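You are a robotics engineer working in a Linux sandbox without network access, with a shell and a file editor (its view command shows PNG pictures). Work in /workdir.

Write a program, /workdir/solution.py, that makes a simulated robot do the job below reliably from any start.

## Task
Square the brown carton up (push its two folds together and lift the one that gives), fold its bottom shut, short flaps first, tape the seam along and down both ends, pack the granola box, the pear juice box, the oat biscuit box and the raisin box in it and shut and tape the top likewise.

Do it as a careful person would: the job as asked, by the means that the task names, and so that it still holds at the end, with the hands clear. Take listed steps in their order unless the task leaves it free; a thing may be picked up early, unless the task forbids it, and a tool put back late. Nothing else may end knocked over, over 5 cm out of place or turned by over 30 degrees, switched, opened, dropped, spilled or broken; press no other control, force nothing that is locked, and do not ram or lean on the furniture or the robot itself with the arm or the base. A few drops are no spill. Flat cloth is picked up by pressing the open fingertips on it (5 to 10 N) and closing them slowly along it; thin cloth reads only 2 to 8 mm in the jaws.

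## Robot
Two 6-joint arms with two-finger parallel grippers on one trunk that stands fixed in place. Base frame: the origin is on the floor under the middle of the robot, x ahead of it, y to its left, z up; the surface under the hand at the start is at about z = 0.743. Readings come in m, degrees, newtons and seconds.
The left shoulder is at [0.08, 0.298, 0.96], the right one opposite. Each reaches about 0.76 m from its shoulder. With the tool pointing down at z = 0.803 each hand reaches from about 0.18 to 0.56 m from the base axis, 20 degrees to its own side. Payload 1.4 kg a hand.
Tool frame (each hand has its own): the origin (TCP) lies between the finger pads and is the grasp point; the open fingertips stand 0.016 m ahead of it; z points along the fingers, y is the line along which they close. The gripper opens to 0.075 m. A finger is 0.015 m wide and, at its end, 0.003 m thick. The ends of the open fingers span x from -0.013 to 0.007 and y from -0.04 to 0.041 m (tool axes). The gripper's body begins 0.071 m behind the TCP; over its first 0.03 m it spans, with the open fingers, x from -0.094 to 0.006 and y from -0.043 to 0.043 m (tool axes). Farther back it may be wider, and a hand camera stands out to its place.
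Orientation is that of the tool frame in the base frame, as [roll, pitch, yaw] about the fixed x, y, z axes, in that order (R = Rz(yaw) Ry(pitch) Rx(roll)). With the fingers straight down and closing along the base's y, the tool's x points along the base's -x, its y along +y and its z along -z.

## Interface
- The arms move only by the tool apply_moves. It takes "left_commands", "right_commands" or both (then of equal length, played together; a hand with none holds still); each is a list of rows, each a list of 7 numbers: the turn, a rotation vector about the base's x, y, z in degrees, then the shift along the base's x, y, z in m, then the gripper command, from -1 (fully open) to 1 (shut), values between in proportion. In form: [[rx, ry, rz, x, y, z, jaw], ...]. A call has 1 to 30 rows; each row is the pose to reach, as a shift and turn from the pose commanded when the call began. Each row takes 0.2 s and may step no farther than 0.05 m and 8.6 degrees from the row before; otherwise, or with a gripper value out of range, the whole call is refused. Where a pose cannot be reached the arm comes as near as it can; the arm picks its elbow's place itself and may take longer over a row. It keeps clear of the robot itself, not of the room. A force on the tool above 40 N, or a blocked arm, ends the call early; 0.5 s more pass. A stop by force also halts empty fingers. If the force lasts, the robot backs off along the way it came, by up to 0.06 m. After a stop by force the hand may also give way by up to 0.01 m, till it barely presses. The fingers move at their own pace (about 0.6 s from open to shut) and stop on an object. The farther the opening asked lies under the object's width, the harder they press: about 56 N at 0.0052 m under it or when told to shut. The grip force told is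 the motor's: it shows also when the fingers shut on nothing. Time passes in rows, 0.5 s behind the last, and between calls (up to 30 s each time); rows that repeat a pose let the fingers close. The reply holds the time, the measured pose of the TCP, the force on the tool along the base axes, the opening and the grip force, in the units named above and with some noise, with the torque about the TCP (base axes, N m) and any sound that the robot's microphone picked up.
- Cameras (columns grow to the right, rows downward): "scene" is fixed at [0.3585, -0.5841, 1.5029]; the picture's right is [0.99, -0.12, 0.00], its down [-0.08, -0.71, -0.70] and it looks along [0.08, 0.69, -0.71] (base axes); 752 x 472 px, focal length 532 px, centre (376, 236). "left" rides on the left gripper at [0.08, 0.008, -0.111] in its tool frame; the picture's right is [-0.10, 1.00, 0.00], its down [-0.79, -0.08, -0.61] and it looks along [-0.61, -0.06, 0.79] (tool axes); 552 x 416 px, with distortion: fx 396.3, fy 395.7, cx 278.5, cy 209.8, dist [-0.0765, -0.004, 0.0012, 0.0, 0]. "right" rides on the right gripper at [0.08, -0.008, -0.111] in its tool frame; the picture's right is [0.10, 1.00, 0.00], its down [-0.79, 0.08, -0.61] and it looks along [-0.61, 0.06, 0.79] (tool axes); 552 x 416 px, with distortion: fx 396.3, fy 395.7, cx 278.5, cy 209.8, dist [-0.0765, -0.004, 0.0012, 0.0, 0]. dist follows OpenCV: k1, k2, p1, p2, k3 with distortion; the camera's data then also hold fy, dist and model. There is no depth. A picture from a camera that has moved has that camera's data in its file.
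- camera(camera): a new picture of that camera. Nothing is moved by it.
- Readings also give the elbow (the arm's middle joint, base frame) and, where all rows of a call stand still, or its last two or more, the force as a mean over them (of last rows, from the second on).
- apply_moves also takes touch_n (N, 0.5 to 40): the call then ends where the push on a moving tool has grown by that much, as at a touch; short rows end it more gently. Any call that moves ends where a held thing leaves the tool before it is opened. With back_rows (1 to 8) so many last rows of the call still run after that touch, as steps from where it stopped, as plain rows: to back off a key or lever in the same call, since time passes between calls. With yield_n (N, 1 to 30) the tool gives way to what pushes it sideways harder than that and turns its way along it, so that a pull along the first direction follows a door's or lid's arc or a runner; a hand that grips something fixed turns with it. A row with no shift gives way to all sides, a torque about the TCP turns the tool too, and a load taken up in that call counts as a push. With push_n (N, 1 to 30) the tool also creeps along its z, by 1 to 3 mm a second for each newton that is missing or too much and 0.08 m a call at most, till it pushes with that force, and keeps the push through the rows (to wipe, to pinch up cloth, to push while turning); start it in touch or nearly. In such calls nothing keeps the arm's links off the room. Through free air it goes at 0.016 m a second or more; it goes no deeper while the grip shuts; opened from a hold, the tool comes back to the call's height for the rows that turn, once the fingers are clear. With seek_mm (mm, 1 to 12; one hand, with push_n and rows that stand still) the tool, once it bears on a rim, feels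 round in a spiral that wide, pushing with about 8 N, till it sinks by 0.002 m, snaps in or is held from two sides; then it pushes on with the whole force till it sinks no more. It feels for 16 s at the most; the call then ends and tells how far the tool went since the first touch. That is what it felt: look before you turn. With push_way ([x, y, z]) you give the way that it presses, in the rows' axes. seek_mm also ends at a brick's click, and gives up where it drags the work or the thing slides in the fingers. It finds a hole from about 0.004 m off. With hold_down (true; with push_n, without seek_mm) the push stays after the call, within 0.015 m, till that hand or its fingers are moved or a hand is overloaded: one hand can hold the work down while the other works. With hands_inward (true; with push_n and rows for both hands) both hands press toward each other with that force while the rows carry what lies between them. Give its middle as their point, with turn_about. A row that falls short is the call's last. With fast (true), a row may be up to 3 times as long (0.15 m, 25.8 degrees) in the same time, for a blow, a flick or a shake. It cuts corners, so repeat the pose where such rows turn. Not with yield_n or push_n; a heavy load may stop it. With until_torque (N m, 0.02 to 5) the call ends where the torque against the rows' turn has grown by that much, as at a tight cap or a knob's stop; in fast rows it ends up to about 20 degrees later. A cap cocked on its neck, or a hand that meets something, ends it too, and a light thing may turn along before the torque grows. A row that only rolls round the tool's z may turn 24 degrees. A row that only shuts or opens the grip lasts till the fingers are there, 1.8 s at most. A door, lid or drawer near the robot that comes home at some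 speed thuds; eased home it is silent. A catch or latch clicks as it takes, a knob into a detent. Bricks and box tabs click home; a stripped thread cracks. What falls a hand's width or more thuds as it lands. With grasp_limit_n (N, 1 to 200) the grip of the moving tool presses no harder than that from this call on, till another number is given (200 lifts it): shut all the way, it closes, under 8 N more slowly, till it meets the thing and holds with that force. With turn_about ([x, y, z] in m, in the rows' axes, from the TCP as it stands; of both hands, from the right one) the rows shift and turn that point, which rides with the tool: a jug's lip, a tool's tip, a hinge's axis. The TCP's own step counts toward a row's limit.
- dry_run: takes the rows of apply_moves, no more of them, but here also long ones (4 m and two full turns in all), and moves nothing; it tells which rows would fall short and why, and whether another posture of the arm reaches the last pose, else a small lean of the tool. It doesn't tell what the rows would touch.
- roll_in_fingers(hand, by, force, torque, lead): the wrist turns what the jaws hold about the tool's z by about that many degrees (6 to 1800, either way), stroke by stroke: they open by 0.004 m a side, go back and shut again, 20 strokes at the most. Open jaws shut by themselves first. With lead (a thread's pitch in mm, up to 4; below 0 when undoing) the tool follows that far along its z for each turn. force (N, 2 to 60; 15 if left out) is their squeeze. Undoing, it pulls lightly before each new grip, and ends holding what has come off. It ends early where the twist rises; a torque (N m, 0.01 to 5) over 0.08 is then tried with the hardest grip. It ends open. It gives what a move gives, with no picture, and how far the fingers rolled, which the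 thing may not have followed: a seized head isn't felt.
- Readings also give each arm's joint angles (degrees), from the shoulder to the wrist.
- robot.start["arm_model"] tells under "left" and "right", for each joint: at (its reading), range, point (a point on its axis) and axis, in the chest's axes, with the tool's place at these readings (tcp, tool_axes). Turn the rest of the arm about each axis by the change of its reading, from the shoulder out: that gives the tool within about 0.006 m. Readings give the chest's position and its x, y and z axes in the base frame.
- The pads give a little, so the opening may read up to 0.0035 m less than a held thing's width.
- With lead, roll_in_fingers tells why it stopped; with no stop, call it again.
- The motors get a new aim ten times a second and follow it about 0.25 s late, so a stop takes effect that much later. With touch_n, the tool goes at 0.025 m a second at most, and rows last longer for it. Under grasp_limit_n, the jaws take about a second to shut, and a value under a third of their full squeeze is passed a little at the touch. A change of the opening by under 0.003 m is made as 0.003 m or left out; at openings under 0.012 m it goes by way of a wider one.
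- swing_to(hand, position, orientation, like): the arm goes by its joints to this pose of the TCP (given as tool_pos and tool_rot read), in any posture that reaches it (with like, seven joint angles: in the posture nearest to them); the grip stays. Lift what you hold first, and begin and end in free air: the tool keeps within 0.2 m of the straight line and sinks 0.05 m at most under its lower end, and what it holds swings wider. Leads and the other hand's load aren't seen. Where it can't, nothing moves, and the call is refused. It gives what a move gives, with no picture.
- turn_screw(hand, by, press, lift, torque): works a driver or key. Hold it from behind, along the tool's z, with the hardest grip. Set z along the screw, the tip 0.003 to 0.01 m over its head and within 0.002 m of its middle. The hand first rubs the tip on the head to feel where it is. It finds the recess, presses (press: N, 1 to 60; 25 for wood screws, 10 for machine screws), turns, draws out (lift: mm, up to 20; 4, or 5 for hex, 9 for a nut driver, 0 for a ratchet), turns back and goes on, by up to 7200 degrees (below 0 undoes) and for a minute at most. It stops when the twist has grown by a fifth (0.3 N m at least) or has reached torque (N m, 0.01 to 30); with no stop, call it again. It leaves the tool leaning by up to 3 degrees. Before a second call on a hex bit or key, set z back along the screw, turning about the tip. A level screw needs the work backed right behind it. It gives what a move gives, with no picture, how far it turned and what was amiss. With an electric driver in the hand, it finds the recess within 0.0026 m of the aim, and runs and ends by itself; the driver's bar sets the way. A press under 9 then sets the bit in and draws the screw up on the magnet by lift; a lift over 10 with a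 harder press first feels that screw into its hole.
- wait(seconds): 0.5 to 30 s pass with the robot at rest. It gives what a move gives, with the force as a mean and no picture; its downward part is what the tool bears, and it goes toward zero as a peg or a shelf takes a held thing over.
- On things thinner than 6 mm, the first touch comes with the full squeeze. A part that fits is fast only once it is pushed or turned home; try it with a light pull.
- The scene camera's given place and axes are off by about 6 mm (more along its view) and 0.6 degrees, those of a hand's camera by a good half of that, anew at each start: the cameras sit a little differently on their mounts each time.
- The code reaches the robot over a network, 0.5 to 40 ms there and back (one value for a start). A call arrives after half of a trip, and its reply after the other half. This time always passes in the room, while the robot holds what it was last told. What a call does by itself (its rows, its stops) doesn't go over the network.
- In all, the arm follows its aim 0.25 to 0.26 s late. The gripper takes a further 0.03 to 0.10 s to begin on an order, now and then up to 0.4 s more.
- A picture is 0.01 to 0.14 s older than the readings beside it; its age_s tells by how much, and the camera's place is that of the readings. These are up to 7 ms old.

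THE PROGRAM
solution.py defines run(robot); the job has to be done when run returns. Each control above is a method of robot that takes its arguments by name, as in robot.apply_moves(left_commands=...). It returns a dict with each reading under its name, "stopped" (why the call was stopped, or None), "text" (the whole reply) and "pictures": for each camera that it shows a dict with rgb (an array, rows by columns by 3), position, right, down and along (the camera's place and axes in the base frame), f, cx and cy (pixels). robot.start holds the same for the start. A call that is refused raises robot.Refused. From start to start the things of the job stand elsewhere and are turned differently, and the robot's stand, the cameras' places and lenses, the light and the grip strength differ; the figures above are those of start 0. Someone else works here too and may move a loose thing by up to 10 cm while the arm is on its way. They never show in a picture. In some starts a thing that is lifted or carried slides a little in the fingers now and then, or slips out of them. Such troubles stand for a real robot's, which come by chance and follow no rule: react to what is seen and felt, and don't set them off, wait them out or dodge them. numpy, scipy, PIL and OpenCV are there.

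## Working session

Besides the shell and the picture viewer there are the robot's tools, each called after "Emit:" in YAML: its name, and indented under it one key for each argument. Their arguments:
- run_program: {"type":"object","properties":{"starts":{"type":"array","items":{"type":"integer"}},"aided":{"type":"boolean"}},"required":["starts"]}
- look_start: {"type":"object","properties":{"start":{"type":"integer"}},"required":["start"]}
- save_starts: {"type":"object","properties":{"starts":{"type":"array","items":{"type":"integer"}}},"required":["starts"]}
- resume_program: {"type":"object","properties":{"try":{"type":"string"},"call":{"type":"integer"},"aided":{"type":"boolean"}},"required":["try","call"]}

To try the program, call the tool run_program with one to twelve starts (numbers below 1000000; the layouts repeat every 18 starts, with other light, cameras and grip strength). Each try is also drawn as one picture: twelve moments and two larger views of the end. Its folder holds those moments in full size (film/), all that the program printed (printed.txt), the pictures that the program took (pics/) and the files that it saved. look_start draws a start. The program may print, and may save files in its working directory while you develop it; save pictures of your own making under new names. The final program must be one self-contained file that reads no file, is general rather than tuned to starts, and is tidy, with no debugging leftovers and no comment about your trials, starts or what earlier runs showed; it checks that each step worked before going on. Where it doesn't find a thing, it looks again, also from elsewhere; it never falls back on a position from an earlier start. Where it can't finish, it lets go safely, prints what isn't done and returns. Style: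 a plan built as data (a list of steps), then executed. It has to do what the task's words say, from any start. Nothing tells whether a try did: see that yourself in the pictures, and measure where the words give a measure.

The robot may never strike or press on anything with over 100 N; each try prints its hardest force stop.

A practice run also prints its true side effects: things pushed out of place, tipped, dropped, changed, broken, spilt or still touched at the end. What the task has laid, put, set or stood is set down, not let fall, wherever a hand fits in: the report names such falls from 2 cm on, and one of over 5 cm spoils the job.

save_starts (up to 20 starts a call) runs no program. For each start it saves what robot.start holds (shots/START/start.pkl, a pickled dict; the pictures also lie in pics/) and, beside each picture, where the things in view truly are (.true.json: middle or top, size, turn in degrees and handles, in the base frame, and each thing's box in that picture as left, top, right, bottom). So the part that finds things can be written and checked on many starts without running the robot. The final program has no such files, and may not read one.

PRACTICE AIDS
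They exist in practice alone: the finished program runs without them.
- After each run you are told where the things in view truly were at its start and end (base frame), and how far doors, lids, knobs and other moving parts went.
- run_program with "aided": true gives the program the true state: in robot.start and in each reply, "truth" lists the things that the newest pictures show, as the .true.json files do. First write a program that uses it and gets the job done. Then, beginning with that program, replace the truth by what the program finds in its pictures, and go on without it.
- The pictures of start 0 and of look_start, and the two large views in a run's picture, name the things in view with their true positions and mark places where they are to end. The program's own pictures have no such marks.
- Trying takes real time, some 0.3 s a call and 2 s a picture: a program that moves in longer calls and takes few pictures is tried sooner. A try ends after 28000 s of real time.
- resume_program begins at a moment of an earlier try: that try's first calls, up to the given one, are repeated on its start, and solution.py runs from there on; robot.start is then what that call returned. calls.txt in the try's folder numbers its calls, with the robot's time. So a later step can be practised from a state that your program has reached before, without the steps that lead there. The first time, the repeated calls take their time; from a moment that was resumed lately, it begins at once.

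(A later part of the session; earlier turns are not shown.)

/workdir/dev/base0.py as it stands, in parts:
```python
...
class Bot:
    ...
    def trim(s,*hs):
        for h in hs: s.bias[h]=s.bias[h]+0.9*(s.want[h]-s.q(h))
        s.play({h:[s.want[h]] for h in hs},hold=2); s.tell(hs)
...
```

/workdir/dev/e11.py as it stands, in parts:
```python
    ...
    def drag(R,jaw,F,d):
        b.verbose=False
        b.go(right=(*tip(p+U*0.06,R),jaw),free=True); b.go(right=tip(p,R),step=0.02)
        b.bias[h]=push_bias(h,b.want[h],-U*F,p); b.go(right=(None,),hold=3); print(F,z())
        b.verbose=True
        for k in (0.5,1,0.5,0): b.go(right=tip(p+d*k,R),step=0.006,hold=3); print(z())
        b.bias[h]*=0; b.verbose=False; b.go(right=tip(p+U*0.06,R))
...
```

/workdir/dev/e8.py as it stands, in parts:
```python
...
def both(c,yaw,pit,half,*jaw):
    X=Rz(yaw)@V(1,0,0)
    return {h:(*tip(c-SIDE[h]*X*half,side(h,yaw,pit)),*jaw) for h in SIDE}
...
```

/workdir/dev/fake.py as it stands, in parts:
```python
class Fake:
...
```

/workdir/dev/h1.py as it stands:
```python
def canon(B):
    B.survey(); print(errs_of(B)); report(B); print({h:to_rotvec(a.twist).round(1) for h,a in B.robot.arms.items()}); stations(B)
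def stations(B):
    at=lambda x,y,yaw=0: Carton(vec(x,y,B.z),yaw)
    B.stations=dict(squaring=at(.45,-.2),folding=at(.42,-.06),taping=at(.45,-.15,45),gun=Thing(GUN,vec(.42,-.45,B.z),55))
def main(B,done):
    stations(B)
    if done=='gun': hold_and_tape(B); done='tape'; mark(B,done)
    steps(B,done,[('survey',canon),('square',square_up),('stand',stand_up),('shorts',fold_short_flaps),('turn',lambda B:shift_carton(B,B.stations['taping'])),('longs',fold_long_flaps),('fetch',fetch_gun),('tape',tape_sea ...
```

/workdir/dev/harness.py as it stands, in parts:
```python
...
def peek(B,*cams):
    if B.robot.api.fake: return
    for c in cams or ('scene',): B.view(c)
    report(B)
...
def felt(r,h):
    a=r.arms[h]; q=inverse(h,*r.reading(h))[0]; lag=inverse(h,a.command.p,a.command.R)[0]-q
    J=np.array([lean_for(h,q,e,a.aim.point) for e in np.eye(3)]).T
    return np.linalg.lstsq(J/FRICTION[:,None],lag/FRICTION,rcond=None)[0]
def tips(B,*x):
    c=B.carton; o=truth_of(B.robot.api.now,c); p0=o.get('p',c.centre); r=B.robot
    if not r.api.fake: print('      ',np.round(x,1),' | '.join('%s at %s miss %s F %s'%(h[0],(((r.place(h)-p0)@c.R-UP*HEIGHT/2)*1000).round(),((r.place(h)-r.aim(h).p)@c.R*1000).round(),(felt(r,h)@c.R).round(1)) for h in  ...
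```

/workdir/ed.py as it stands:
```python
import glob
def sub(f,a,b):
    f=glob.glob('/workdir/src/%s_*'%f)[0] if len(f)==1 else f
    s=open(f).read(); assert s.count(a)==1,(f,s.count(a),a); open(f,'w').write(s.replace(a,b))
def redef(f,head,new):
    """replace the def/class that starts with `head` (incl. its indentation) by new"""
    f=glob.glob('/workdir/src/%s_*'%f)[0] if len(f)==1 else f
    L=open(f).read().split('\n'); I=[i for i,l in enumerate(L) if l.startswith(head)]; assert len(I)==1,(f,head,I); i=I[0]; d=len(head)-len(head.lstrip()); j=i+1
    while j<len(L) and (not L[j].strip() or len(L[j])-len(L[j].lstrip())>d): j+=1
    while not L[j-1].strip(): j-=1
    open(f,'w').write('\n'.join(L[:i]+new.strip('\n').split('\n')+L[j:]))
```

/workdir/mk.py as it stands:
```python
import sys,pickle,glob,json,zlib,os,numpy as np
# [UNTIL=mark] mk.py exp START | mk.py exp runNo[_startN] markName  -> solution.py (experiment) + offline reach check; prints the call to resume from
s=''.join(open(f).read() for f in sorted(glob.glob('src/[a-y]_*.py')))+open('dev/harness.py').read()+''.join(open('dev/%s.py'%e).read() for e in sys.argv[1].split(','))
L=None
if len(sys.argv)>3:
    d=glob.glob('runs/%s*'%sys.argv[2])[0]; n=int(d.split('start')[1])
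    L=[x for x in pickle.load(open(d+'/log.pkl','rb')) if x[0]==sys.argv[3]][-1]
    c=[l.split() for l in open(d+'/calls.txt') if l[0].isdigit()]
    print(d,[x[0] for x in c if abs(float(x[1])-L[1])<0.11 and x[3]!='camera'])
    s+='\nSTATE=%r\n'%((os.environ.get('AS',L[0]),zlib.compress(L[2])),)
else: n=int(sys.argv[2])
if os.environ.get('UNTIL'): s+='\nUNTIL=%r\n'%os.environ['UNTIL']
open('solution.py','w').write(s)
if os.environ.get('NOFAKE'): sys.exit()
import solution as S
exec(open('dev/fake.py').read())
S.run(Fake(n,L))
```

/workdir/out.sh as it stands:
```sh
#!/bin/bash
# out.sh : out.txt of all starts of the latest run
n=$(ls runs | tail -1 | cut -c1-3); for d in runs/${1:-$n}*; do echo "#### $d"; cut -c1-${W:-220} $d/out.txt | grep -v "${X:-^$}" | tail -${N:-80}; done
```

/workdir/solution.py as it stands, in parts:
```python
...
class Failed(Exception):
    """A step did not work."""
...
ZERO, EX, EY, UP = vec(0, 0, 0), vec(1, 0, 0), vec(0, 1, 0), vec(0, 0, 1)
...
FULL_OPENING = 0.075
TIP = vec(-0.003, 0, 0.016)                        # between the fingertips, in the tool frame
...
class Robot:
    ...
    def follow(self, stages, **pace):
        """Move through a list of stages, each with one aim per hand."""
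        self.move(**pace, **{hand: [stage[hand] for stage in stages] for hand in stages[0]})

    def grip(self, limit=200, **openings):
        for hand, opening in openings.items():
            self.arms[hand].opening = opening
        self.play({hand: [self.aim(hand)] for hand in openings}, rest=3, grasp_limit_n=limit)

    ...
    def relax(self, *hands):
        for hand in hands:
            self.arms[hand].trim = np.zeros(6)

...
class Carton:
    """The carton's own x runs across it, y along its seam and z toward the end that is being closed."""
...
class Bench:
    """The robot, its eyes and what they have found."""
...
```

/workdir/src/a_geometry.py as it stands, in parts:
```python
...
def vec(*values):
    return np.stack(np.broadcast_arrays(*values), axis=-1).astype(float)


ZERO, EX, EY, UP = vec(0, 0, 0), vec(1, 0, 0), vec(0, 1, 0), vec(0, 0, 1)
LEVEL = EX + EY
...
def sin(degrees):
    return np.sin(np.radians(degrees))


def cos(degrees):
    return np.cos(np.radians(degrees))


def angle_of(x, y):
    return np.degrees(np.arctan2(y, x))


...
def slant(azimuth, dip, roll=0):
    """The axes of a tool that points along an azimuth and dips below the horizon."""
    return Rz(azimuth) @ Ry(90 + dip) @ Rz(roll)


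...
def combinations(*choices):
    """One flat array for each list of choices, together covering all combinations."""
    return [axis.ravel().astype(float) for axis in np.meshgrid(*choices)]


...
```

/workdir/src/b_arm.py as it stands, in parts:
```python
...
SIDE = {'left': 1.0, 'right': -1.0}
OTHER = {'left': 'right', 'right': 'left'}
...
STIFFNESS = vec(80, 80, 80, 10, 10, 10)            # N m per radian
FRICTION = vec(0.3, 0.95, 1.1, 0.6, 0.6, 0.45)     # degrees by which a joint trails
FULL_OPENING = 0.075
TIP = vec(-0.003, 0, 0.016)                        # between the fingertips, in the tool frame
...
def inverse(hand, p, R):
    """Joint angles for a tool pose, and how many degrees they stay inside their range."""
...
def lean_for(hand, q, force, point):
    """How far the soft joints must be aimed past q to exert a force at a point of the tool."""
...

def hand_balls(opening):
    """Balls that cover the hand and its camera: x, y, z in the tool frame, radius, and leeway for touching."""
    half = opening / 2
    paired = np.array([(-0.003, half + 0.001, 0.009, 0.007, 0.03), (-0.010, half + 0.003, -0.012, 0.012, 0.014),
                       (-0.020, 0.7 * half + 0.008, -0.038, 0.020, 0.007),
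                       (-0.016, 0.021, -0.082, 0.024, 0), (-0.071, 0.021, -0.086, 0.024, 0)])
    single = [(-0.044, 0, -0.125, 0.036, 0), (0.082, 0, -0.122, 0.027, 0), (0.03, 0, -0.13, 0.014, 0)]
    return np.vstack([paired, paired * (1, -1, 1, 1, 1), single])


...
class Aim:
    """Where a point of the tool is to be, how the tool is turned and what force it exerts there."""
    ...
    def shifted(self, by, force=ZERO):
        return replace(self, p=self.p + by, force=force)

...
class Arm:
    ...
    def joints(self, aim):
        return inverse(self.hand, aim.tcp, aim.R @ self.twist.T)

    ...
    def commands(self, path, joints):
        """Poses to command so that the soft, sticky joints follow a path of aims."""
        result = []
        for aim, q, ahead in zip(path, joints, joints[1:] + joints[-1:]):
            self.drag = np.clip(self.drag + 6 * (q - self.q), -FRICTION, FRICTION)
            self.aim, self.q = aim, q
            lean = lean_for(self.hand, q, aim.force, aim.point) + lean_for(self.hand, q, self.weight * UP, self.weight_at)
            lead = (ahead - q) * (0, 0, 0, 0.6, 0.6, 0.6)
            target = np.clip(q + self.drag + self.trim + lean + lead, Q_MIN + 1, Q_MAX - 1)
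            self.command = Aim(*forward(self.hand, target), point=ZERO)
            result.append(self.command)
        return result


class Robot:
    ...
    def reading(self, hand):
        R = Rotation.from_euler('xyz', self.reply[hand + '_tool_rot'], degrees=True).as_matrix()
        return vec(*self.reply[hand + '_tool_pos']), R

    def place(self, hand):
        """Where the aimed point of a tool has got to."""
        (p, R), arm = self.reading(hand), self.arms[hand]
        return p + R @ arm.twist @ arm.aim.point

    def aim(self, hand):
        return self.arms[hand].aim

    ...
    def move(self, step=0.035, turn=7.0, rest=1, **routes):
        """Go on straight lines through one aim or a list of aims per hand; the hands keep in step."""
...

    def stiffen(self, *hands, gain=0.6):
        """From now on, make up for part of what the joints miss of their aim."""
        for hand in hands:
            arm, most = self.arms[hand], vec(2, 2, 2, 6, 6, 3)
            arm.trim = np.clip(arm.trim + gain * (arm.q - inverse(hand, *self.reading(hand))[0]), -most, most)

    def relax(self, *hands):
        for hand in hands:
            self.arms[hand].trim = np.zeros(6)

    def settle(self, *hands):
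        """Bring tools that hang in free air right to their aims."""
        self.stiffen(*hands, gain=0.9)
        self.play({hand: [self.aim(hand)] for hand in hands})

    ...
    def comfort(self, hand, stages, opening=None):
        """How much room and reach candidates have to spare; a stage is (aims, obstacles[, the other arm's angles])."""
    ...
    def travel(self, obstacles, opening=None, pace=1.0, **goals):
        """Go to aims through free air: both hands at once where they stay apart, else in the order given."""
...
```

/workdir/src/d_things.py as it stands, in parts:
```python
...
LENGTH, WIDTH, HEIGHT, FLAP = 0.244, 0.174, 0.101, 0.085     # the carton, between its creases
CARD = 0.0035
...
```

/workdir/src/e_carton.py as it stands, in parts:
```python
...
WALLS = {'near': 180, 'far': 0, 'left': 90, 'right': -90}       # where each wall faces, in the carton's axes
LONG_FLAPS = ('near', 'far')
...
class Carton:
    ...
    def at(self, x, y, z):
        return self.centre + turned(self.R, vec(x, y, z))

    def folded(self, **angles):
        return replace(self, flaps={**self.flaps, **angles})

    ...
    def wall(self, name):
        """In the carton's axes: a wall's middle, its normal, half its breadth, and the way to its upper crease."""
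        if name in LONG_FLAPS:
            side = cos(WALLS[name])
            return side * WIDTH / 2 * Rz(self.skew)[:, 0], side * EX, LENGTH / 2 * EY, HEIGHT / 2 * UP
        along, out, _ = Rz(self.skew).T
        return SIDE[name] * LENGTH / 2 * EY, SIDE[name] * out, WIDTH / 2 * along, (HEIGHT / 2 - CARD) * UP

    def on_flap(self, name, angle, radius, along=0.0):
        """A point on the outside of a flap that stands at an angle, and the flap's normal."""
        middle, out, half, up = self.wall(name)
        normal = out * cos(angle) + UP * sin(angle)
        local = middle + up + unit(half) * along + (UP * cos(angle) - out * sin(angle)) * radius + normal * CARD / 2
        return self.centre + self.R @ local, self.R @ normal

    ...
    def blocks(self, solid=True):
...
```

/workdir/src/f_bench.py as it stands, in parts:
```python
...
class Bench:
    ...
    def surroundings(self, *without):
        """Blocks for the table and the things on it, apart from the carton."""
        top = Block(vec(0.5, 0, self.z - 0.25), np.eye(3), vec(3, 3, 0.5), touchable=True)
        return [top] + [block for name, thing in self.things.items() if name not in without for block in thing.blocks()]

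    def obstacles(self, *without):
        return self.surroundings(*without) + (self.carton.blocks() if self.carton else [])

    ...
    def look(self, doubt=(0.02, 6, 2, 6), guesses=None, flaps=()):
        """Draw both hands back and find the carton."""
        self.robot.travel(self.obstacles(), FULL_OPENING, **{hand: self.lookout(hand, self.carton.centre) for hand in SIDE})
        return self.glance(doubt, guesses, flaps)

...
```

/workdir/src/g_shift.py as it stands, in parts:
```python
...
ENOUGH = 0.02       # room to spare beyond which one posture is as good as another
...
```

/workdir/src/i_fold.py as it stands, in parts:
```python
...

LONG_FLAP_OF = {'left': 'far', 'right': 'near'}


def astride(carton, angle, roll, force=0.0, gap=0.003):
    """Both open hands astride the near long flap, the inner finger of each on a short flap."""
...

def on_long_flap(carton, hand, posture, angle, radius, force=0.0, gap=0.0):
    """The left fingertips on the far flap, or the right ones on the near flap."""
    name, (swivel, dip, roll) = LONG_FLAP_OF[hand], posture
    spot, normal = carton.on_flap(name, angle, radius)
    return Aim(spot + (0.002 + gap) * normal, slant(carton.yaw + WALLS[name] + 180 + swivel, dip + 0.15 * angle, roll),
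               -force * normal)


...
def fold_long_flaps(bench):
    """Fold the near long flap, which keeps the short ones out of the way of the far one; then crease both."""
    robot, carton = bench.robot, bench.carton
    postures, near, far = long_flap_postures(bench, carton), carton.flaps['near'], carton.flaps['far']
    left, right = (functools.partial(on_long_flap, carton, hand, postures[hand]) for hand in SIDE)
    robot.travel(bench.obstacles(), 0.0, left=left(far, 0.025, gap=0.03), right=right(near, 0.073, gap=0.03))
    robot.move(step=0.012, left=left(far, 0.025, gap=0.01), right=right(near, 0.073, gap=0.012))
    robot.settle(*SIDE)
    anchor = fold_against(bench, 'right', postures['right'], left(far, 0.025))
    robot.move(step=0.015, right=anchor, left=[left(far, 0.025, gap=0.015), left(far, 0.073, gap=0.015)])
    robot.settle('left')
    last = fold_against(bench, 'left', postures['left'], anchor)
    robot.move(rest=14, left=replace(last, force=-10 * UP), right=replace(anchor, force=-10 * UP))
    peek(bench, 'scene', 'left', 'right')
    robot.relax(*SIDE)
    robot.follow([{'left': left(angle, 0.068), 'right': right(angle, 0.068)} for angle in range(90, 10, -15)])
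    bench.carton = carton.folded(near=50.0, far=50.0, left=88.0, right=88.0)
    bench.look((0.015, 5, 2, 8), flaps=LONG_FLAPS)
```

```bash
cd /workdir
python3 - <<'EOF'
from ed import *
sub('i',"""    robot.settle('left')
""","""    tips(bench)
    robot.settle('left')
    peek(bench, 'scene', 'left'); tips(bench)
""")
sub('dev/harness.py',"""def tips(B,*x):
""","""def tips(B,*x):
    if not B.robot.api.fake: a=B.robot.arms['left']; print('         q',a.q.round(),'err',(inverse('left',*B.robot.reading('left'))[0]-a.q).round(1),'drag',a.drag.round(1),'trim',a.trim.round(1),'lean',lean_for('left',a.q,a.aim.force,a.aim.point).round(1))
""")
EOF
UNTIL=longs python3 mk.py h1 049_start14 turn
```

```text
runs/049_start14 ['80']
kinematics ok, cpu 0
```

Emit:
resume_program:
  try: "049_start14"
  call: 80
  aided: true

```text
start 14: the program ran to its end; ended at 184 s after 64 calls; force stops 0; side effects: none; picture: runs/055_start14/film.png
truly, at the start (base frame, m): brown carton middle [0.406, -0.132, 0.732], turned -104.0 degrees; granola box middle [0.365, 0.134, 0.749], turned 25.0 degrees; brown carton inside top [0.362, -0.121, 0.819], turned -104.0 degrees; pear juice box middle [0.308, 0.313, 0.749], turned 147.0 degrees; oat biscuit box middle [0.606, 0.206, 0.746], turned 83.0 degrees; raisin box middle [0.521, 0.278, 0.743], turned 93.0 degrees; brown carton left bottom flap middle [0.327, -0.076, 0.739], turned to 0.0 degrees (shut 90.0, open 0.0); brown carton front bottom flap middle [0.315, -0.109, 0.732], turned to 0.0 degrees (shut 90.0, open 0.0); brown carton left wall middle [0.414, -0.098, 0.739], turned to 2.0 degrees (shut 90.0, open 0.0); brown carton back bottom flap middle [0.272, -0.274, 0.742], turned to 0.0 degrees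 (shut 90.0, open 0.0); brown carton right bottom flap middle [0.267, -0.309, 0.735], turned to -0.0 degrees (shut 90.0, open 0.0); brown carton back wall middle [0.363, -0.297, 0.742], turned to 178.0 degrees (shut 90.0, open 0.0); brown carton left top flap middle [0.502, -0.121, 0.739], turned to 0.0 degrees (shut 90.0, open 0.0); brown carton front top flap middle [0.497, -0.156, 0.732], turned to 0.0 degrees (shut 90.0, open 0.0); brown carton right wall middle [0.355, -0.331, 0.735], turned to 2.0 degrees (shut 90.0, open 0.0); brown carton back top flap middle [0.454, -0.32, 0.742], turned to 0.0 degrees (shut 90.0, open 0.0)
truly, at the end (base frame, m): brown carton middle [0.363, -0.303, 0.867], turned -37.0 degrees; granola box middle [0.365, 0.134, 0.749], turned 25.0 degrees; brown carton inside top [0.416, -0.234, 0.912], turned -37.0 degrees; pear juice box middle [0.308, 0.313, 0.749], turned 147.0 degrees; oat biscuit box middle [0.606, 0.206, 0.746], turned 83.0 degrees; raisin box middle [0.521, 0.278, 0.743], turned 93.0 degrees; brown carton front bottom flap middle [0.383, -0.277, 0.945], turned to 50.9 degrees (shut 90.0, open 0.0); brown carton left bottom flap middle [0.353, -0.187, 0.916], turned to 87.5 degrees (shut 90.0, open 0.0); brown carton left wall middle [0.319, -0.16, 0.867], turned to 89.8 degrees (shut 90.0, open 0.0); brown carton back bottom flap middle [0.468, -0.166, 0.961], turned to 1.3 degrees (shut 90.0, open 0.0); brown carton right bottom flap middle [0.479, -0.282, 0.916], turned to 87.3 degrees (shut 90.0, open 0.0); brown carton back wall middle [0.469, -0.165, 0.867], turned to 90.2 degrees (shut 90.0, open 0.0); brown carton left top flap middle [0.319, -0.16, 0.777], turned to -0.0 degrees (shut 90.0, open 0.0);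 brown carton front top flap middle [0.367, -0.298, 0.773], turned to 7.5 degrees (shut 90.0, open 0.0); brown carton right wall middle [0.513, -0.308, 0.867], turned to 89.8 degrees (shut 90.0, open 0.0); brown carton back top flap middle [0.47, -0.164, 0.773], turned to -1.2 degrees (shut 90.0, open 0.0)
truly, parts that move: brown carton left bottom flap turns from 90 (shut) to 0 (open) degrees: 0 at the start, 0 to 90 on the way, 87.5 at the end; brown carton front bottom flap turns from 90 (shut) to 0 (open) degrees: 0 at the start, 0 to 90.3 on the way, 50.9 at the end; brown carton left wall turns from 90 (shut) to 0 (open) degrees: 2 at the start, 2 to 90.3 on the way, 89.8 at the end; brown carton back bottom flap turns from 90 (shut) to 0 (open) degrees: 0 at the start, 0 to 10 on the way, 1.3 at the end; brown carton right bottom flap turns from 90 (shut) to 0 (open) degrees: -0 at the start, -0 to 90 on the way, 87.3 at the end; brown carton back wall turns from 90 (shut) to 0 (open) degrees: 178 at the start, 89.7 to 178 on the way, 90.2 at the end; brown carton left top flap turns from 90 (shut) to 0 (open) degrees: 0 at the start, 0 to 0 on the way, -0 at the end; brown carton front top flap turns from 90 (shut) to 0 (open) degrees: 0 at the start, -0.6 to 17.5 on the way, 7.5 at the end
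```

```bash
cd /workdir && W=190 ./out.sh | sed -n 25,42p
```

```text
   peek#16 t=160 | err [-17.  -2.   1.] -4 wall 90.0 fb=88 lb=90 rb=90
         q [-28.  48.  60.  27.  39. -26.] err [ 0.8  0.8 -0.5  0.2 -2.   0.3] drag [-0.3 -1.   1.1 -0.6 -0.6 -0.4] trim [ 0.2  0.  -1.8  0.4  0.2 -0. ] lean [-0.  0.  0.  0.  0. -0.]
       [78.   4.9] l at [91.  9. 18.] miss [14. -1. -8.] F [-1.6 -0.4  1.2] | r at [-21.   7.  19.] miss [ 7. -3. 14.] F [ 2.3 -0.1 -6.1]
         q [-26.  50.  45.  42.  40. -24.] err [ 0.1 -0.6 -1.2 -0.3  0.1  0.1] drag [ 0.1  1.  -1.1  0.6  0.5  0.3] trim [ 0.2  0.  -1.8  0.4  0.2 -0. ] lean [0. 0. 0. 0. 0. 0.]
       [] l at [107.  -3.  88.] miss [ 1. -3. 14.] F [0.1 1.6 0.1] | r at [-22.   2.   7.] miss [-3.  2.  3.] F [  1.1  -0.5 -16.4]
   peek#18 t=164 | err [-16.  -1.   1.] -4 wall 90.0 fb=90 ft=2 lb=90 rb=90
         q [-26.  50.  45.  42.  40. -24.] err [ 0.   0.  -1.4  0.4  0.2  0.1] drag [ 0.1  1.  -1.1  0.6  0.5  0.3] trim [ 0.2  0.5 -0.7  0.6  0.1 -0.2] lean [0. 0. 0. 0. 0. 0.]
       [] l at [94.  8. 82.] miss [ 1. -2.  8.] F [ 0.1  1.  -0. ] | r at [-34.  12.   8.] miss [-3.  2.  3.] F [  1.1  -0.5 -16.4]
   peek#20 t=165 | err [ 2. 18.  3.] -4 wall 90.0 bb=4 bt=-2 fb=90 ft=18 lb=90 rb=90
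         q [-29.  48.  49.  40.  37. -26.] err [-0.5  1.6 -0.1  1.1  1.7 -0.2] drag [-0.3 -1.   1.1 -0.6 -0.6 -0.4] trim [ 0.2  0.5 -0.7  0.6  0.1 -0.2] lean [-1.7  0.2  0.3  1.6  3.2 -0.6]
       [18.  4.] l at [83. 15. 62.] miss [-10.   3. -14.] F [-2.7 -1.  -0.8] | r at [-5. 19.  9.] miss [1. 7. 2.] F [  2.4  -0.1 -14.6]
   peek#22 t=167 | err [ 2. 18.  3.] -4 wall 90.0 bb=8 bt=-2 fb=90 ft=18 lb=90 rb=90
         q [-32.  48.  49.  41.  33. -27.] err [ 1.   1.2  0.2  0.5 -0.2  0.1] drag [-0.3 -1.   0.7  0.6 -0.6 -0.4] trim [ 0.2  0.5 -0.7  0.6  0.1 -0.2] lean [-1.5  0.8  0.6  2.3  2.2 -0.3]
       [24.4  4.1] l at [79. 14. 55.] miss [ 10.   2. -14.] F [-5.4 -1.2 -3.7] | r at [-5. 19.  8.] miss [1. 8. 1.] F [ -0.7   1.  -12.9]
   peek#24 t=168 | err [ 2. 18.  3.] -4 wall 90.0 bb=10 bt=-2 fb=90 ft=18 lb=90 rb=90
         q [-34.  48.  49.  42.  32. -28.] err [ 1.4  0.7  0.7  0.  -1.   0.2] drag [-0.3 -0.6  1.1  0.6 -0.6 -0.4] trim [ 0.2  0.5 -0.7  0.6  0.1 -0.2] lean [-1.4  1.   0.7  2.5  1.8 -0.2]
       [27.   4.8] l at [77. 14. 52.] miss [ 17.   2. -12.] F [-6.3 -1.6 -5.1] | r at [-5. 19.  8.] miss [0. 7. 1.] F [ -1.4   1.2 -12.4]
   peek#26 t=169 | err [ 2. 18.  3.] -4 wall 90.0 bb=10 bt=-2 fb=90 ft=18 lb=90 rb=90
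```

```bash
cd /workdir
cat > /tmp/e.py <<'EOF'
from ed import *
s=open('src/i_fold.py').read()
s=s[:s.index('def on_long_flap(')]+'''def push_on_flap(carton, name, posture, angle, radius=0.074, force=0.0, gap=0.0):
    """Shut fingertips on a long flap; a posture is the tool's swivel, dip and roll."""
    (spot, normal), (swivel, dip, roll) = carton.on_flap(name, angle, radius), posture
    return Aim(spot + (0.002 + gap) * normal, slant(carton.yaw + WALLS[name] + 180 + swivel, dip + 0.15 * angle, roll),
               -force * normal)


def plan_flap_fold(bench, name, hand):
    """The posture for pushing a long flap, and the other hand's aim on the opposite wall."""
    robot, carton = bench.robot, bench.carton
    postures = np.array(combinations(range(-75, 76, 15), range(15, 66, 10), range(-90, 91, 30)))
    awkward = (np.abs(postures[0]) + np.abs(postures[1] - 35)) / 30000
    pushes = [(push_on_flap(carton, name, postures, angle), bench.surroundings() + carton.folded(**{name: angle}).blocks())
              for angle in np.linspace(carton.flaps[name], 90, 4)]
    best = np.argmax(np.minimum(robot.comfort(hand, pushes, 0.0), 1.5 * ENOUGH) - awkward)
    braces = Aim(carton.at(-cos(WALLS[name]) * (WIDTH + CARD) / 2, 0, HEIGHT / 2 - 0.018),
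                 slant(carton.yaw + WALLS[name] + postures[0], *postures[1:]))
    spare = robot.comfort(OTHER[hand], [(braces, bench.obstacles(), robot.arms[hand].joints(aims[best])[0])
                                        for aims, _ in pushes[::3]], 0.0)
    print(postures[:, best], postures[:, np.argmax(np.minimum(spare, ENOUGH) - awkward)], spare.max())
    return postures[:, best], braces[np.argmax(np.minimum(spare, ENOUGH) - awkward)]


def fold_long_flap(bench, name):
    """Fold a long flap down and crease it, while the other hand backs the carton."""
    robot, carton = bench.robot, bench.carton
    hand, other = ('left', 'right') if name == 'far' else ('right', 'left')
    posture, brace = plan_flap_fold(bench, name, hand)
    push = functools.partial(push_on_flap, carton, name, posture)
    crease, outward = carton.on_flap(name, 0, 0)
    angle, radius, force, slid = carton.flaps[name], 0.074, 4.0, ZERO
    robot.travel(bench.obstacles(), 0.0, **{other: brace.shifted(-0.03 * outward), hand: push(angle, gap=0.03)})
    robot.move(step=0.012, **{other: brace.shifted(-0.01 * outward), hand: push(angle, gap=0.012)})
    robot.settle(*SIDE)
    for _ in range(14):
        aim = push(min(90, angle + 10 + angle / 5), radius, force)
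        robot.move(step=0.008, **{hand: aim.shifted(slid, aim.force), other: replace(brace, force=-aim.force * LEVEL)})
        slid = ((robot.place(other) - brace.p) @ outward) * outward
        tip = robot.place(hand) - crease - slid
        gained = angle_of(tip[2], -tip @ outward) - angle
        angle, force = angle + gained, np.clip(force + (7 - gained) / 6, 4, 10)
        radius = np.clip(radius + 0.7 * (0.072 - math.hypot(tip[2], tip @ outward)), 0.06, 0.095)
        peek(bench, 'scene', 'left'); tips(bench, angle, force, radius * 1000)
        if angle > 72:
            break
    robot.move(step=0.008, rest=14, **{hand: push(90, 0.068).shifted(slid, -9 * UP), other: brace})
    peek(bench, 'scene', 'left')
    robot.move(**{hand: [push(angle, 0.068).shifted(slid) for angle in range(90, 10, -15)], other: brace.shifted(-0.03 * outward)})
    bench.carton = carton.folded(**{name: 50.0}, left=88.0, right=88.0)
    bench.look((0.015, 5, 2, 8), flaps=LONG_FLAPS)
'''
s=s.replace("LONG_FLAP_OF = {'left': 'far', 'right': 'near'}\n\n\n","")
open('src/i_fold.py','w').write(s)
sub('b','''FRICTION = vec(0.3, 0.95, 1.1, 0.6, 0.6, 0.45)     # degrees by which a joint trails
''','')
sub('b','''def hand_balls(''','''def friction(q):
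    """The degrees by which each joint trails; the shoulder trails more as the arm reaches out."""
    return vec(0.35, 0.88 + 0.95 * sin(q[1]), 0.95, 0.75, 0.6, 0.5)


def hand_balls(''')
sub('b',"-FRICTION, FRICTION)","-friction(q), friction(q))")
redef('b','    def stiffen','''
    def stiffen(self, *hands, gain=0.6):
        """From now on, make up for part of what the joints miss of their aim."""
        for hand in hands:
            arm, most = self.arms[hand], vec(2, 2, 2, 6, 6, 3)
            miss = arm.q - inverse(hand, *self.reading(hand))[0]
            arm.trim = np.clip(arm.trim + gain * miss * (miss * arm.drag > 0), -most, most)
            arm.drag = np.clip(arm.drag + 4 * miss, -friction(arm.q), friction(arm.q))
''')
sub('dev/harness.py',"np.linalg.lstsq(J/FRICTION[:,None],lag/FRICTION,rcond=None)[0]","np.linalg.lstsq(J/friction(q)[:,None],lag/friction(q),rcond=None)[0]")
s=open('dev/harness.py').read(); i=s.index("    if not B.robot.api.fake: a=B.robot.arms['left']"); s=s[:i]+s[s.index('\n',i)+1:]; open('dev/harness.py','w').write(s)
sub('dev/h1.py',"('longs',fold_long_flaps)","('near',lambda B:fold_long_flap(B,'near')),('longs',lambda B:fold_long_flap(B,'far'))")
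EOF
python3 /tmp/e.py && UNTIL=longs python3 mk.py h1 049_start14 turn
```

```text
runs/049_start14 ['80']
kinematics ok, cpu 1
```

Emit:
resume_program:
  try: "049_start14"
  call: 80
  aided: true

```text
start 14: the program ran to its end; ended at 203 s after 76 calls; force stops 0; side effects: none; picture: runs/056_start14/film.png
truly, at the start (base frame, m): brown carton middle [0.406, -0.132, 0.732], turned -104.0 degrees; granola box middle [0.365, 0.134, 0.749], turned 25.0 degrees; brown carton inside top [0.362, -0.121, 0.819], turned -104.0 degrees; pear juice box middle [0.308, 0.313, 0.749], turned 147.0 degrees; oat biscuit box middle [0.606, 0.206, 0.746], turned 83.0 degrees; raisin box middle [0.521, 0.278, 0.743], turned 93.0 degrees; brown carton left bottom flap middle [0.327, -0.076, 0.739], turned to 0.0 degrees (shut 90.0, open 0.0); brown carton front bottom flap middle [0.315, -0.109, 0.732], turned to 0.0 degrees (shut 90.0, open 0.0); brown carton left wall middle [0.414, -0.098, 0.739], turned to 2.0 degrees (shut 90.0, open 0.0); brown carton back bottom flap middle [0.272, -0.274, 0.742], turned to 0.0 degrees (shut 90.0, open 0.0); brown carton right bottom flap middle [0.267, -0.309, 0.735], turned to -0.0 degrees (shut 90.0, open 0.0); brown carton back wall middle [0.363, -0.297, 0.742], turned to 178.0 degrees (shut 90.0, open 0.0); brown carton left top flap middle [0.502, -0.121, 0.739], turned to 0.0 degrees (shut 90.0, open 0.0); brown carton front top flap middle [0.497, -0.156, 0.732], turned to 0.0 degrees (shut 90.0, open 0.0); brown carton right wall middle [0.355, -0.331, 0.735], turned to 2.0 degrees (shut 90.0, open 0.0); brown carton back top flap middle [0.454, -0.32, 0.742], turned to 0.0 degrees (shut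 90.0, open 0.0)
truly, at the end (base frame, m): brown carton middle [0.389, -0.236, 0.867], turned -40.0 degrees; granola box middle [0.365, 0.134, 0.749], turned 25.0 degrees; brown carton inside top [0.444, -0.17, 0.912], turned -40.0 degrees; pear juice box middle [0.308, 0.313, 0.749], turned 147.0 degrees; oat biscuit box middle [0.606, 0.206, 0.746], turned 83.0 degrees; raisin box middle [0.521, 0.278, 0.743], turned 93.0 degrees; brown carton front bottom flap middle [0.409, -0.212, 0.948], turned to 46.4 degrees (shut 90.0, open 0.0); brown carton left bottom flap middle [0.385, -0.122, 0.915], turned to 88.7 degrees (shut 90.0, open 0.0); brown carton left wall middle [0.353, -0.094, 0.867], turned to 88.0 degrees (shut 90.0, open 0.0); brown carton back bottom flap middle [0.504, -0.107, 0.961], turned to 0.9 degrees (shut 90.0, open 0.0); brown carton right bottom flap middle [0.508, -0.221, 0.918], turned to 85.2 degrees (shut 90.0, open 0.0); brown carton front top flap middle [0.389, -0.236, 0.773], turned to 0.1 degrees (shut 90.0, open 0.0); brown carton left top flap middle [0.353, -0.094, 0.777], turned to -0.1 degrees (shut 90.0, open 0.0); brown carton back wall middle [0.504, -0.106, 0.867], turned to 92.0 degrees (shut 90.0, open 0.0); brown carton right wall middle [0.54, -0.249, 0.867], turned to 88.0 degrees (shut 90.0, open 0.0); brown carton back top flap middle [0.504, -0.107, 0.773], turned to 1.1 degrees (shut 90.0, open 0.0)
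truly, parts that move: brown carton left bottom flap turns from 90 (shut) to 0 (open) degrees: 0 at the start, 0 to 90 on the way, 88.7 at the end; brown carton front bottom flap turns from 90 (shut) to 0 (open) degrees: 0 at the start, 0 to 90.3 on the way, 46.4 at the end; brown carton left wall turns from 90 (shut) to 0 (open) degrees: 2 at the start, 2 to 90.3 on the way, 88 at the end; brown carton back bottom flap turns from 90 (shut) to 0 (open) degrees: 0 at the start, 0 to 3.4 on the way, 0.9 at the end; brown carton right bottom flap turns from 90 (shut) to 0 (open) degrees: -0 at the start, -0 to 90 on the way, 85.2 at the end; brown carton back wall turns from 90 (shut) to 0 (open) degrees: 178 at the start, 89.7 to 178 on the way, 92 at the end; brown carton left top flap turns from 90 (shut) to 0 (open) degrees: 0 at the start, -0.1 to 0 on the way, -0.1 at the end; brown carton front top flap turns from 90 (shut) to 0 (open) degrees: 0 at the start, -1.1 to 3.3 on the way, 0.1 at the end
```

```bash
cd /workdir && W=170 ./out.sh
```

```text
#### runs/056_start14
[ 0. 35.  0.] [30. 15. 30.] 0.023234293511715985
   peek#2 t=153 | err [-10.  -5.   1.] -1 wall 90.3 bt=5 fb=28 lb=84 rb=85
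       [31.6  4.1 75.8] l at [ 85.   3. -23.] miss [ 7. -0. -7.] F [-4.7 -1.  -0.2] | r at [-56.   2.  60.] miss [-3. -1.  0.] F [ 8.3 -0.8 -7. ]
   peek#4 t=154 | err [-9. -4.  1.] -1 wall 89.9 bt=3 fb=47 rb=87
       [48.   4.  76.6] l at [ 85.   3. -23.] miss [ 5.  0. -6.] F [-4.1 -0.8 -0. ] | r at [-40.   3.  49.] miss [-5.  1. -6.] F [ 6.1 -0.5 -5.7]
   peek#6 t=156 | err [-9. -4.  1.] -1 wall 89.9 bt=3 fb=71 lb=89 rb=89
       [66.2  4.  77.8] l at [ 86.   3. -23.] miss [ 6.  0. -7.] F [-3.  -0.9  0. ] | r at [-28.   4.  30.] miss [-6.  1. -4.] F [ 5.8 -0.6 -7.4]
   peek#8 t=157 | err [-11.  -6.   1.] -1 wall 89.9 bt=5 fb=90 lb=90 rb=90
       [82.2  4.  78.5] l at [ 86.   3. -24.] miss [10.  0. -7.] F [-2.2 -0.2 -0.2] | r at [-21.   3.  11.] miss [-5.  1.  5.] F [  7.6  -1.3 -11.7]
   peek#10 t=161 | err [-10.  -6.   1.] -1 wall 89.9 bt=5 fb=90 lb=90 rb=90
   see#13 t=168 [ 0.459 -0.144] yaw 43 skew -1 n49 f1 l86 r88 sup 0.64/172 | err [-1. -2.  1.] -0 wall 89.8 fb=49 lb=87 rb=87
== mark near 168.2 cpu 2
[ 60.  35. -90.] [  0.  35. -60.] 0.0282757147858725
   peek#15 t=177 | err [  0.  -8. -20.] -2 wall 89.8 bb=3 fb=49 lb=87 rb=87
       [16.7  4.  72.6] l at [63. -4. 51.] miss [-9.  3. -3.] F [-3.3 -1.6 -1.4] | r at [-93.  -5. -39.] miss [ 0.  1. -1.] F [ 9.  -1.9 -4.1]
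   peek#17 t=179 | err [  3.  -5. -21.] -2 wall 89.8 bb=3 fb=49 lb=87 rb=87
       [19.   4.8 78.3] l at [65. -7. 40.] miss [12. -0. -4.] F [-6.  -1.9 -4.5] | r at [-92.  -5. -42.] miss [-2.  0. -3.] F [ 8.5 -1.6 -3.3]
   peek#19 t=180 | err [  4.   0. -23.] -0 wall 89.8 bb=2 fb=49 lb=87 rb=87
       [22.5  5.4 81. ] l at [60. -5. 40.] miss [11. -1. -5.] F [-6.3 -1.3 -5. ] | r at [-91.  -3. -50.] miss [ -6.  -0. -10.] F [ 7.1 -0.6 -0.8]
   peek#21 t=181 | err [  4.   1. -23.] -0 wall 89.8 bb=2 fb=48 lb=87 rb=87
       [23.4  6.4 82.5] l at [59. -5. 41.] miss [19. -2. -3.] F [-7.8 -2.8 -6. ] | r at [-91.  -2. -51.] miss [ -6.  -0. -10.] F [ 7.5 -0.6 -0.8]
   peek#23 t=182 | err [  5.   3. -23.] 1 wall 89.8 bb=2 fb=48 ft=2 lb=87 rb=87
       [24.9  7.3 85.5] l at [58. -4. 39.] miss [20. -2. -6.] F [-8.3 -1.4 -6. ] | r at [-91.   0. -53.] miss [ -8.   1. -13.] F [ 8.4 -0.7 -0.5]
   peek#25 t=183 | err [  5.   3. -23.] 1 wall 89.8 bb=2 fb=48 ft=2 lb=87 rb=87
       [25.9  8.3 87.4] l at [57. -5. 40.] miss [24. -3. -6.] F [-9.6 -2.  -7.6] | r at [-90.   0. -53.] miss [ -7.   1. -13.] F [ 8.7 -0.6 -0.4]
   peek#27 t=184 | err [  5.   3. -22.] 1 wall 89.8 bb=2 fb=48 ft=2 lb=87 rb=87
       [26.4  9.4 90.1] l at [57. -4. 39.] miss [26. -2. -7.] F [-10.5  -1.9  -8.1] | r at [-91.   0. -52.] miss [ -8.   1. -13.] F [ 9.7 -0.8 -0.7]
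   peek#29 t=186 | err [  5.   4. -22.] 1 wall 89.8 bb=2 fb=48 ft=2 lb=87 rb=87
       [26.8 10.  92.6] l at [56. -4. 39.] miss [28. -3. -9.] F [-11.2  -1.7  -8.4] | r at [-90.   1. -53.] miss [ -8.   1. -13.] F [10.6 -0.9 -0.8]
   peek#31 t=186 | err [  6.   6. -23.] 3 wall 89.8 bb=2 fb=48 ft=3 lb=87 rb=87
       [27.9 10.  93.1] l at [53. -4. 40.] miss [25. -3. -8.] F [-11.2  -1.3  -8.5] | r at [-91.   4. -56.] miss [-10.   3. -16.] F [12.2 -1.3 -1.2]
   peek#33 t=187 | err [  6.   6. -23.] 3 wall 89.8 bb=2 fb=48 ft=3 lb=87 rb=87
       [28.8 10.  93.2] l at [52. -6. 40.] miss [28. -5. -7.] F [-11.5  -2.8  -9.1] | r at [-91.   4. -58.] miss [-11.   4. -17.] F [12.  -1.3 -1.1]
   peek#35 t=189 | err [  7.   8. -23.] 4 wall 89.8 bb=2 fb=48 ft=3 lb=87 rb=87
       [29.3 10.  91.5] l at [50. -7. 42.] miss [26. -7. -4.] F [-11.   -2.   -8.7] | r at [-91.   6. -60.] miss [-13.   5. -19.] F [12.3 -1.6 -1.2]
   peek#37 t=190 | err [  8.   8. -23.] 4 wall 89.8 bb=2 fb=48 ft=3 lb=87 rb=87
       [29.5 10.  90.4] l at [51. -8. 41.] miss [28. -7. -3.] F [-11.1  -1.7  -9.4] | r at [-91.   5. -60.] miss [-13.   5. -19.] F [12.3 -1.6 -1.2]
   peek#39 t=191 | err [  8.   8. -23.] 4 wall 89.8 bb=2 fb=48 ft=3 lb=87 rb=87
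       [29.4 10.  89.6] l at [51. -8. 41.] miss [28. -7. -2.] F [-10.6  -1.   -8.8] | r at [-91.   5. -60.] miss [-13.   5. -19.] F [12.3 -1.6 -1.2]
   peek#41 t=192 | err [  8.   8. -22.] 4 wall 89.8 bb=2 fb=48 ft=3 lb=87 rb=87
       [29.5 10.  89.4] l at [51. -7. 41.] miss [27. -6. -3.] F [-9.8  0.3 -7.3] | r at [-91.   5. -60.] miss [-13.   5. -19.] F [12.1 -1.5 -1.1]
   peek#43 t=197 | err [ 1. 25. -7.] -9 wall 87.8 fb=47 lb=89 rb=85
   see#46 t=203 [ 0.446 -0.174] yaw 50 skew -2 n47 f1 l88 r86 sup 0.59/173 | err [-0. -2.  1.] -0 wall 88.0 fb=46 lb=89 rb=85
== mark longs 202.9 cpu 3
== mark end 202.9 cpu 3
```

```bash
cd /workdir
cat > /tmp/e.py <<'EOF'
from ed import *
s=open('src/i_fold.py').read()
s=s[:s.index('def push_on_flap(')]+'''def on_long_flap(carton, name, tool, angle, radius=0.074, force=0.0, gap=0.0):
    spot, normal = carton.on_flap(name, angle, radius)
    return replace(tool, p=spot + (0.002 + gap) * normal, force=-force * normal)


def long_flap_tools(bench, carton):
    """The room to spare and each hand's posture: shut left fingertips on the far side, open right ones on the near.

    The upper right finger pushes the near flap down, and the lower one ends up in front of the near wall.
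    """
    swivel, dip, roll = combinations(range(-75, 76, 15), range(15, 66, 10), range(-90, 91, 30))
    aside, steep = combinations(range(-20, 21, 10), (52, 58, 64))
    choices = {'left': (Aim(ZERO, slant(carton.yaw + 180 + swivel, dip, roll)), np.abs(swivel) + np.abs(dip - 35)),
               'right': (Aim(ZERO, slant(carton.yaw + aside, steep, 90), point=TIP + 0.039 * EY), np.abs(aside) + np.abs(steep - 58))}
    tools, least, other = {}, 1.0, None
    for hand, name in (('right', 'near'), ('left', 'far')):
        candidates, awkward = choices[hand]
        tests = [(on_long_flap(carton, name, candidates, angle, radius),
                  bench.surroundings() + carton.folded(near=angle, far=angle).blocks(), other)
                 for angle, radius in ((0, 0.0 if hand == 'left' else 0.074), (0, 0.074), (50, 0.074), (90, 0.06))]
        spare = bench.robot.comfort(hand, tests, FULL_OPENING * (hand == 'right'))
        best = np.argmax(np.minimum(spare, 1.5 * ENOUGH) - awkward / 30000)
        tools[hand], least, other = candidates[best], min(least, spare[best]), bench.robot.arms[hand].joints(tests[-1][0][best])[0]
    return least, tools


def fold_against(bench, hand, name, tool, brace):
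    """Fold a long flap, pushing harder where it sticks, while the other hand takes up the push at the aim `brace`."""
    robot, carton, other = bench.robot, bench.carton, OTHER[hand]
    crease, outward = carton.on_flap(name, 0, 0)
    angle, radius, force, slid = carton.flaps[name], 0.074, 4.0, ZERO
    for _ in range(12):
        aim = on_long_flap(carton, name, tool, angle + 10 + angle / 5, radius, force)
        robot.move(step=0.008, **{hand: aim.shifted(slid, aim.force), other: replace(brace, force=brace.force - aim.force * LEVEL)})
        slid = ((robot.place(other) - brace.p) @ outward) * outward
        tip = robot.place(hand) - crease - slid
        gained = angle_of(tip[2], -tip @ outward) - angle
        angle, force = angle + gained, np.clip(force + (7 - gained) / 6, 4, 10)
        radius = np.clip(radius + 0.7 * (0.072 - math.hypot(tip[2], tip @ outward)), 0.06, 0.09)
        peek(bench, 'scene', 'left'); tips(bench, angle, force, radius * 1000)
        if angle > 58:
            bench.carton = replace(carton, place=carton.place + slid).folded(**{name: 50.0})
            return bench.carton
    raise Failed(f'the {name} flap does not fold')


def fold_long_flaps(bench):
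    """Fold the near long flap, which keeps the short ones out of the way of the far one; then crease both."""
    robot, carton = bench.robot, bench.carton
    spare, tools = long_flap_tools(bench, carton)
    print(spare)

    def near(*where, **how):
        return on_long_flap(bench.carton, 'near', tools['right'], *where, **how)

    def far(*where, **how):
        return on_long_flap(bench.carton, 'far', tools['left'], *where, **how)

    robot.grip(left=0.0, right=FULL_OPENING)
    robot.travel(bench.obstacles(), left=far(0, 0, gap=0.03), right=near(carton.flaps['near'], gap=0.03))
    robot.move(step=0.012, left=far(0, 0, gap=0.01), right=near(carton.flaps['near'], gap=0.012))
    robot.settle(*SIDE)
    fold_against(bench, 'right', 'near', tools['right'], far(0, 0))
    robot.move(step=0.008, rest=0, right=near(90, 0.056, 10), left=far(0, 0, gap=0.006))
    robot.move(step=0.015, right=near(90, 0.064, 10), left=[far(0, 0.02, gap=0.015), far(carton.flaps['far'], gap=0.012)])
    robot.settle('left')
    peek(bench, 'scene', 'left'); tips(bench)
    fold_against(bench, 'left', 'far', tools['left'], robot.aim('right'))
    robot.move(step=0.008, rest=15, left=far(90, 0.066, 9), right=near(90, 0.06, 9))
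    peek(bench, 'scene', 'left', 'right'); tips(bench)
    robot.relax(*SIDE)
    robot.follow([{'left': far(angle, 0.068), 'right': near(angle, 0.058)} for angle in range(90, 10, -15)])
    bench.carton = bench.carton.folded(left=88.0, right=88.0)
    bench.look((0.015, 5, 2, 8), flaps=LONG_FLAPS)
'''
open('src/i_fold.py','w').write(s)
sub('dev/h1.py',"('near',lambda B:fold_long_flap(B,'near')),('longs',lambda B:fold_long_flap(B,'far'))","('longs',fold_long_flaps)")
EOF
python3 /tmp/e.py && UNTIL=longs python3 mk.py h1 049_start14 turn; cat > /tmp/t.py <<'EOF'
import pickle,solution as S
from solution import *
exec(open('dev/fake.py').read())
B=Bench(Fake(14)); B.z=.735
for x,y,yaw in ((.45,-.15,45),(.42,-.22,35),(.42,0,55),(.5,-.1,45),(.38,-.1,45),(.42,-.06,0),(.5,-.2,45)):
    c=Carton(vec(x,y,B.z),yaw,0,0); sp,t=long_flap_tools(B,c); print(x,y,yaw,round(sp,3),[B.robot.arms['right'].joints(on_long_flap(c,'near',t['right'],a))[0].round() for a in (20,90)],B.robot.arms['left'].joints(on_long_flap(c,'far',t['left'],0))[0].round())
EOF
python3 /tmp/t.py
```

```text
runs/049_start14 ['80']
kinematics ok, cpu 0
0.45 -0.15 45 0.012 [array([ -1.,  -1., 108.,  54., -18.,  47.]), array([  5.,  10., 112.,  37., -16.,  53.])] [-28.  46.  54.  35.  53.  39.]
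0.42 -0.22 35 0.009 [array([-14., -11., 117.,  56., -19.,  44.]), array([ -6.,  -1., 124.,  37., -17.,  52.])] [-33.  57.  42.  25.  62.  31.]
0.42 0 55 0.021 [array([ 24.,   4., 104.,  50., -13.,  62.]), array([ 28.,  16., 105.,  36., -11.,  66.])] [-10.  33.  70.  65.  64.  77.]
0.5 -0.1 45 0.009 [array([  7.,  10.,  97.,  52., -16.,  55.]), array([ 12.,  21.,  98.,  39., -14.,  60.])] [-19.  50.  53.  26.  66.  37.]
0.38 -0.1 45 0.021 [array([ 11., -16., 121.,  53., -14.,  59.]), array([ 17.,  -4., 127.,  33., -12.,  65.])] [-25.  39.  61.  60.  63.  68.]
0.42 -0.06 0 -0.012 [array([ 41., -18., 131.,  31.,  13., 107.]), array([ 34.,  -3., 135.,  11.,   9., 101.])] [-24.  66.  14.  82.  64.  99.]
0.5 -0.2 45 0.004 [array([ -9.,  12.,  94.,  58., -21.,  39.]), array([ -3.,  20.,  98.,  43., -19.,  45.])] [-28.  65.  27.  27.  58.  26.]
```

Emit:
resume_program:
  try: "049_start14"
  call: 80
  aided: true

```text
start 14: the program ran to its end; ended at 183 s after 51 calls; force stops 0; side effects: none; picture: runs/057_start14/film.png
truly, at the start (base frame, m): brown carton middle [0.406, -0.132, 0.732], turned -104.0 degrees; granola box middle [0.365, 0.134, 0.749], turned 25.0 degrees; brown carton inside top [0.362, -0.121, 0.819], turned -104.0 degrees; pear juice box middle [0.308, 0.313, 0.749], turned 147.0 degrees; oat biscuit box middle [0.606, 0.206, 0.746], turned 83.0 degrees; raisin box middle [0.521, 0.278, 0.743], turned 93.0 degrees; brown carton left bottom flap middle [0.327, -0.076, 0.739], turned to 0.0 degrees (shut 90.0, open 0.0); brown carton front bottom flap middle [0.315, -0.109, 0.732], turned to 0.0 degrees (shut 90.0, open 0.0); brown carton left wall middle [0.414, -0.098, 0.739], turned to 2.0 degrees (shut 90.0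, open 0.0); brown carton back bottom flap middle [0.272, -0.274, 0.742], turned to 0.0 degrees (shut 90.0, open 0.0); brown carton right bottom flap middle [0.267, -0.309, 0.735], turned to -0.0 degrees (shut 90.0, open 0.0); brown carton back wall middle [0.363, -0.297, 0.742], turned to 178.0 degrees (shut 90.0, open 0.0); brown carton left top flap middle [0.502, -0.121, 0.739], turned to 0.0 degrees (shut 90.0, open 0.0); brown carton front top flap middle [0.497, -0.156, 0.732], turned to 0.0 degrees (shut 90.0, open 0.0); brown carton right wall middle [0.355, -0.331, 0.735], turned to 2.0 degrees (shut 90.0, open 0.0); brown carton back top flap middle [0.454, -0.32, 0.742], turned to 0.0 degrees (shut 90.0, open 0.0)
truly, at the end (base frame, m): brown carton middle [0.385, -0.207, 0.867], turned -47.0 degrees; granola box middle [0.365, 0.134, 0.749], turned 25.0 degrees; brown carton inside top [0.449, -0.148, 0.912], turned -47.0 degrees; pear juice box middle [0.308, 0.313, 0.749], turned 147.0 degrees; oat biscuit box middle [0.606, 0.206, 0.746], turned 83.0 degrees; raisin box middle [0.521, 0.278, 0.743], turned 93.0 degrees; brown carton front bottom flap middle [0.41, -0.184, 0.945], turned to 51.3 degrees (shut 90.0, open 0.0); brown carton left bottom flap middle [0.395, -0.09, 0.916], turned to 87.4 degrees (shut 90.0, open 0.0); brown carton back bottom flap middle [0.488, -0.111, 0.945], turned to 51.2 degrees (shut 90.0, open 0.0); brown carton left wall middle [0.366, -0.059, 0.867], turned to 89.9 degrees (shut 90.0, open 0.0); brown carton right bottom flap middle [0.502, -0.205, 0.916], turned to 87.4 degrees (shut 90.0, open 0.0); brown carton front top flap middle [0.386, -0.206, 0.773], turned to 1.9 degrees (shut 90.0, open 0.0); brown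 carton right wall middle [0.532, -0.237, 0.867], turned to 89.9 degrees (shut 90.0, open 0.0); brown carton back wall middle [0.512, -0.088, 0.867], turned to 90.1 degrees (shut 90.0, open 0.0); brown carton left top flap middle [0.366, -0.059, 0.777], turned to 0.0 degrees (shut 90.0, open 0.0); brown carton right top flap middle [0.532, -0.237, 0.777], turned to -0.0 degrees (shut 90.0, open 0.0)
truly, parts that move: brown carton left bottom flap turns from 90 (shut) to 0 (open) degrees: 0 at the start, 0 to 90 on the way, 87.4 at the end; brown carton front bottom flap turns from 90 (shut) to 0 (open) degrees: 0 at the start, 0 to 90.3 on the way, 51.3 at the end; brown carton left wall turns from 90 (shut) to 0 (open) degrees: 2 at the start, 2 to 90.3 on the way, 89.9 at the end; brown carton back bottom flap turns from 90 (shut) to 0 (open) degrees: 0 at the start, 0 to 90.3 on the way, 51.2 at the end; brown carton right bottom flap turns from 90 (shut) to 0 (open) degrees: -0 at the start, -0 to 90 on the way, 87.4 at the end; brown carton back wall turns from 90 (shut) to 0 (open) degrees: 178 at the start, 89.7 to 178 on the way, 90.1 at the end; brown carton left top flap turns from 90 (shut) to 0 (open) degrees: 0 at the start, 0 to 0 on the way, 0 at the end; brown carton front top flap turns from 90 (shut) to 0 (open) degrees: 0 at the start, -0.3 to 7.4 on the way, 1.9 at the end
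```

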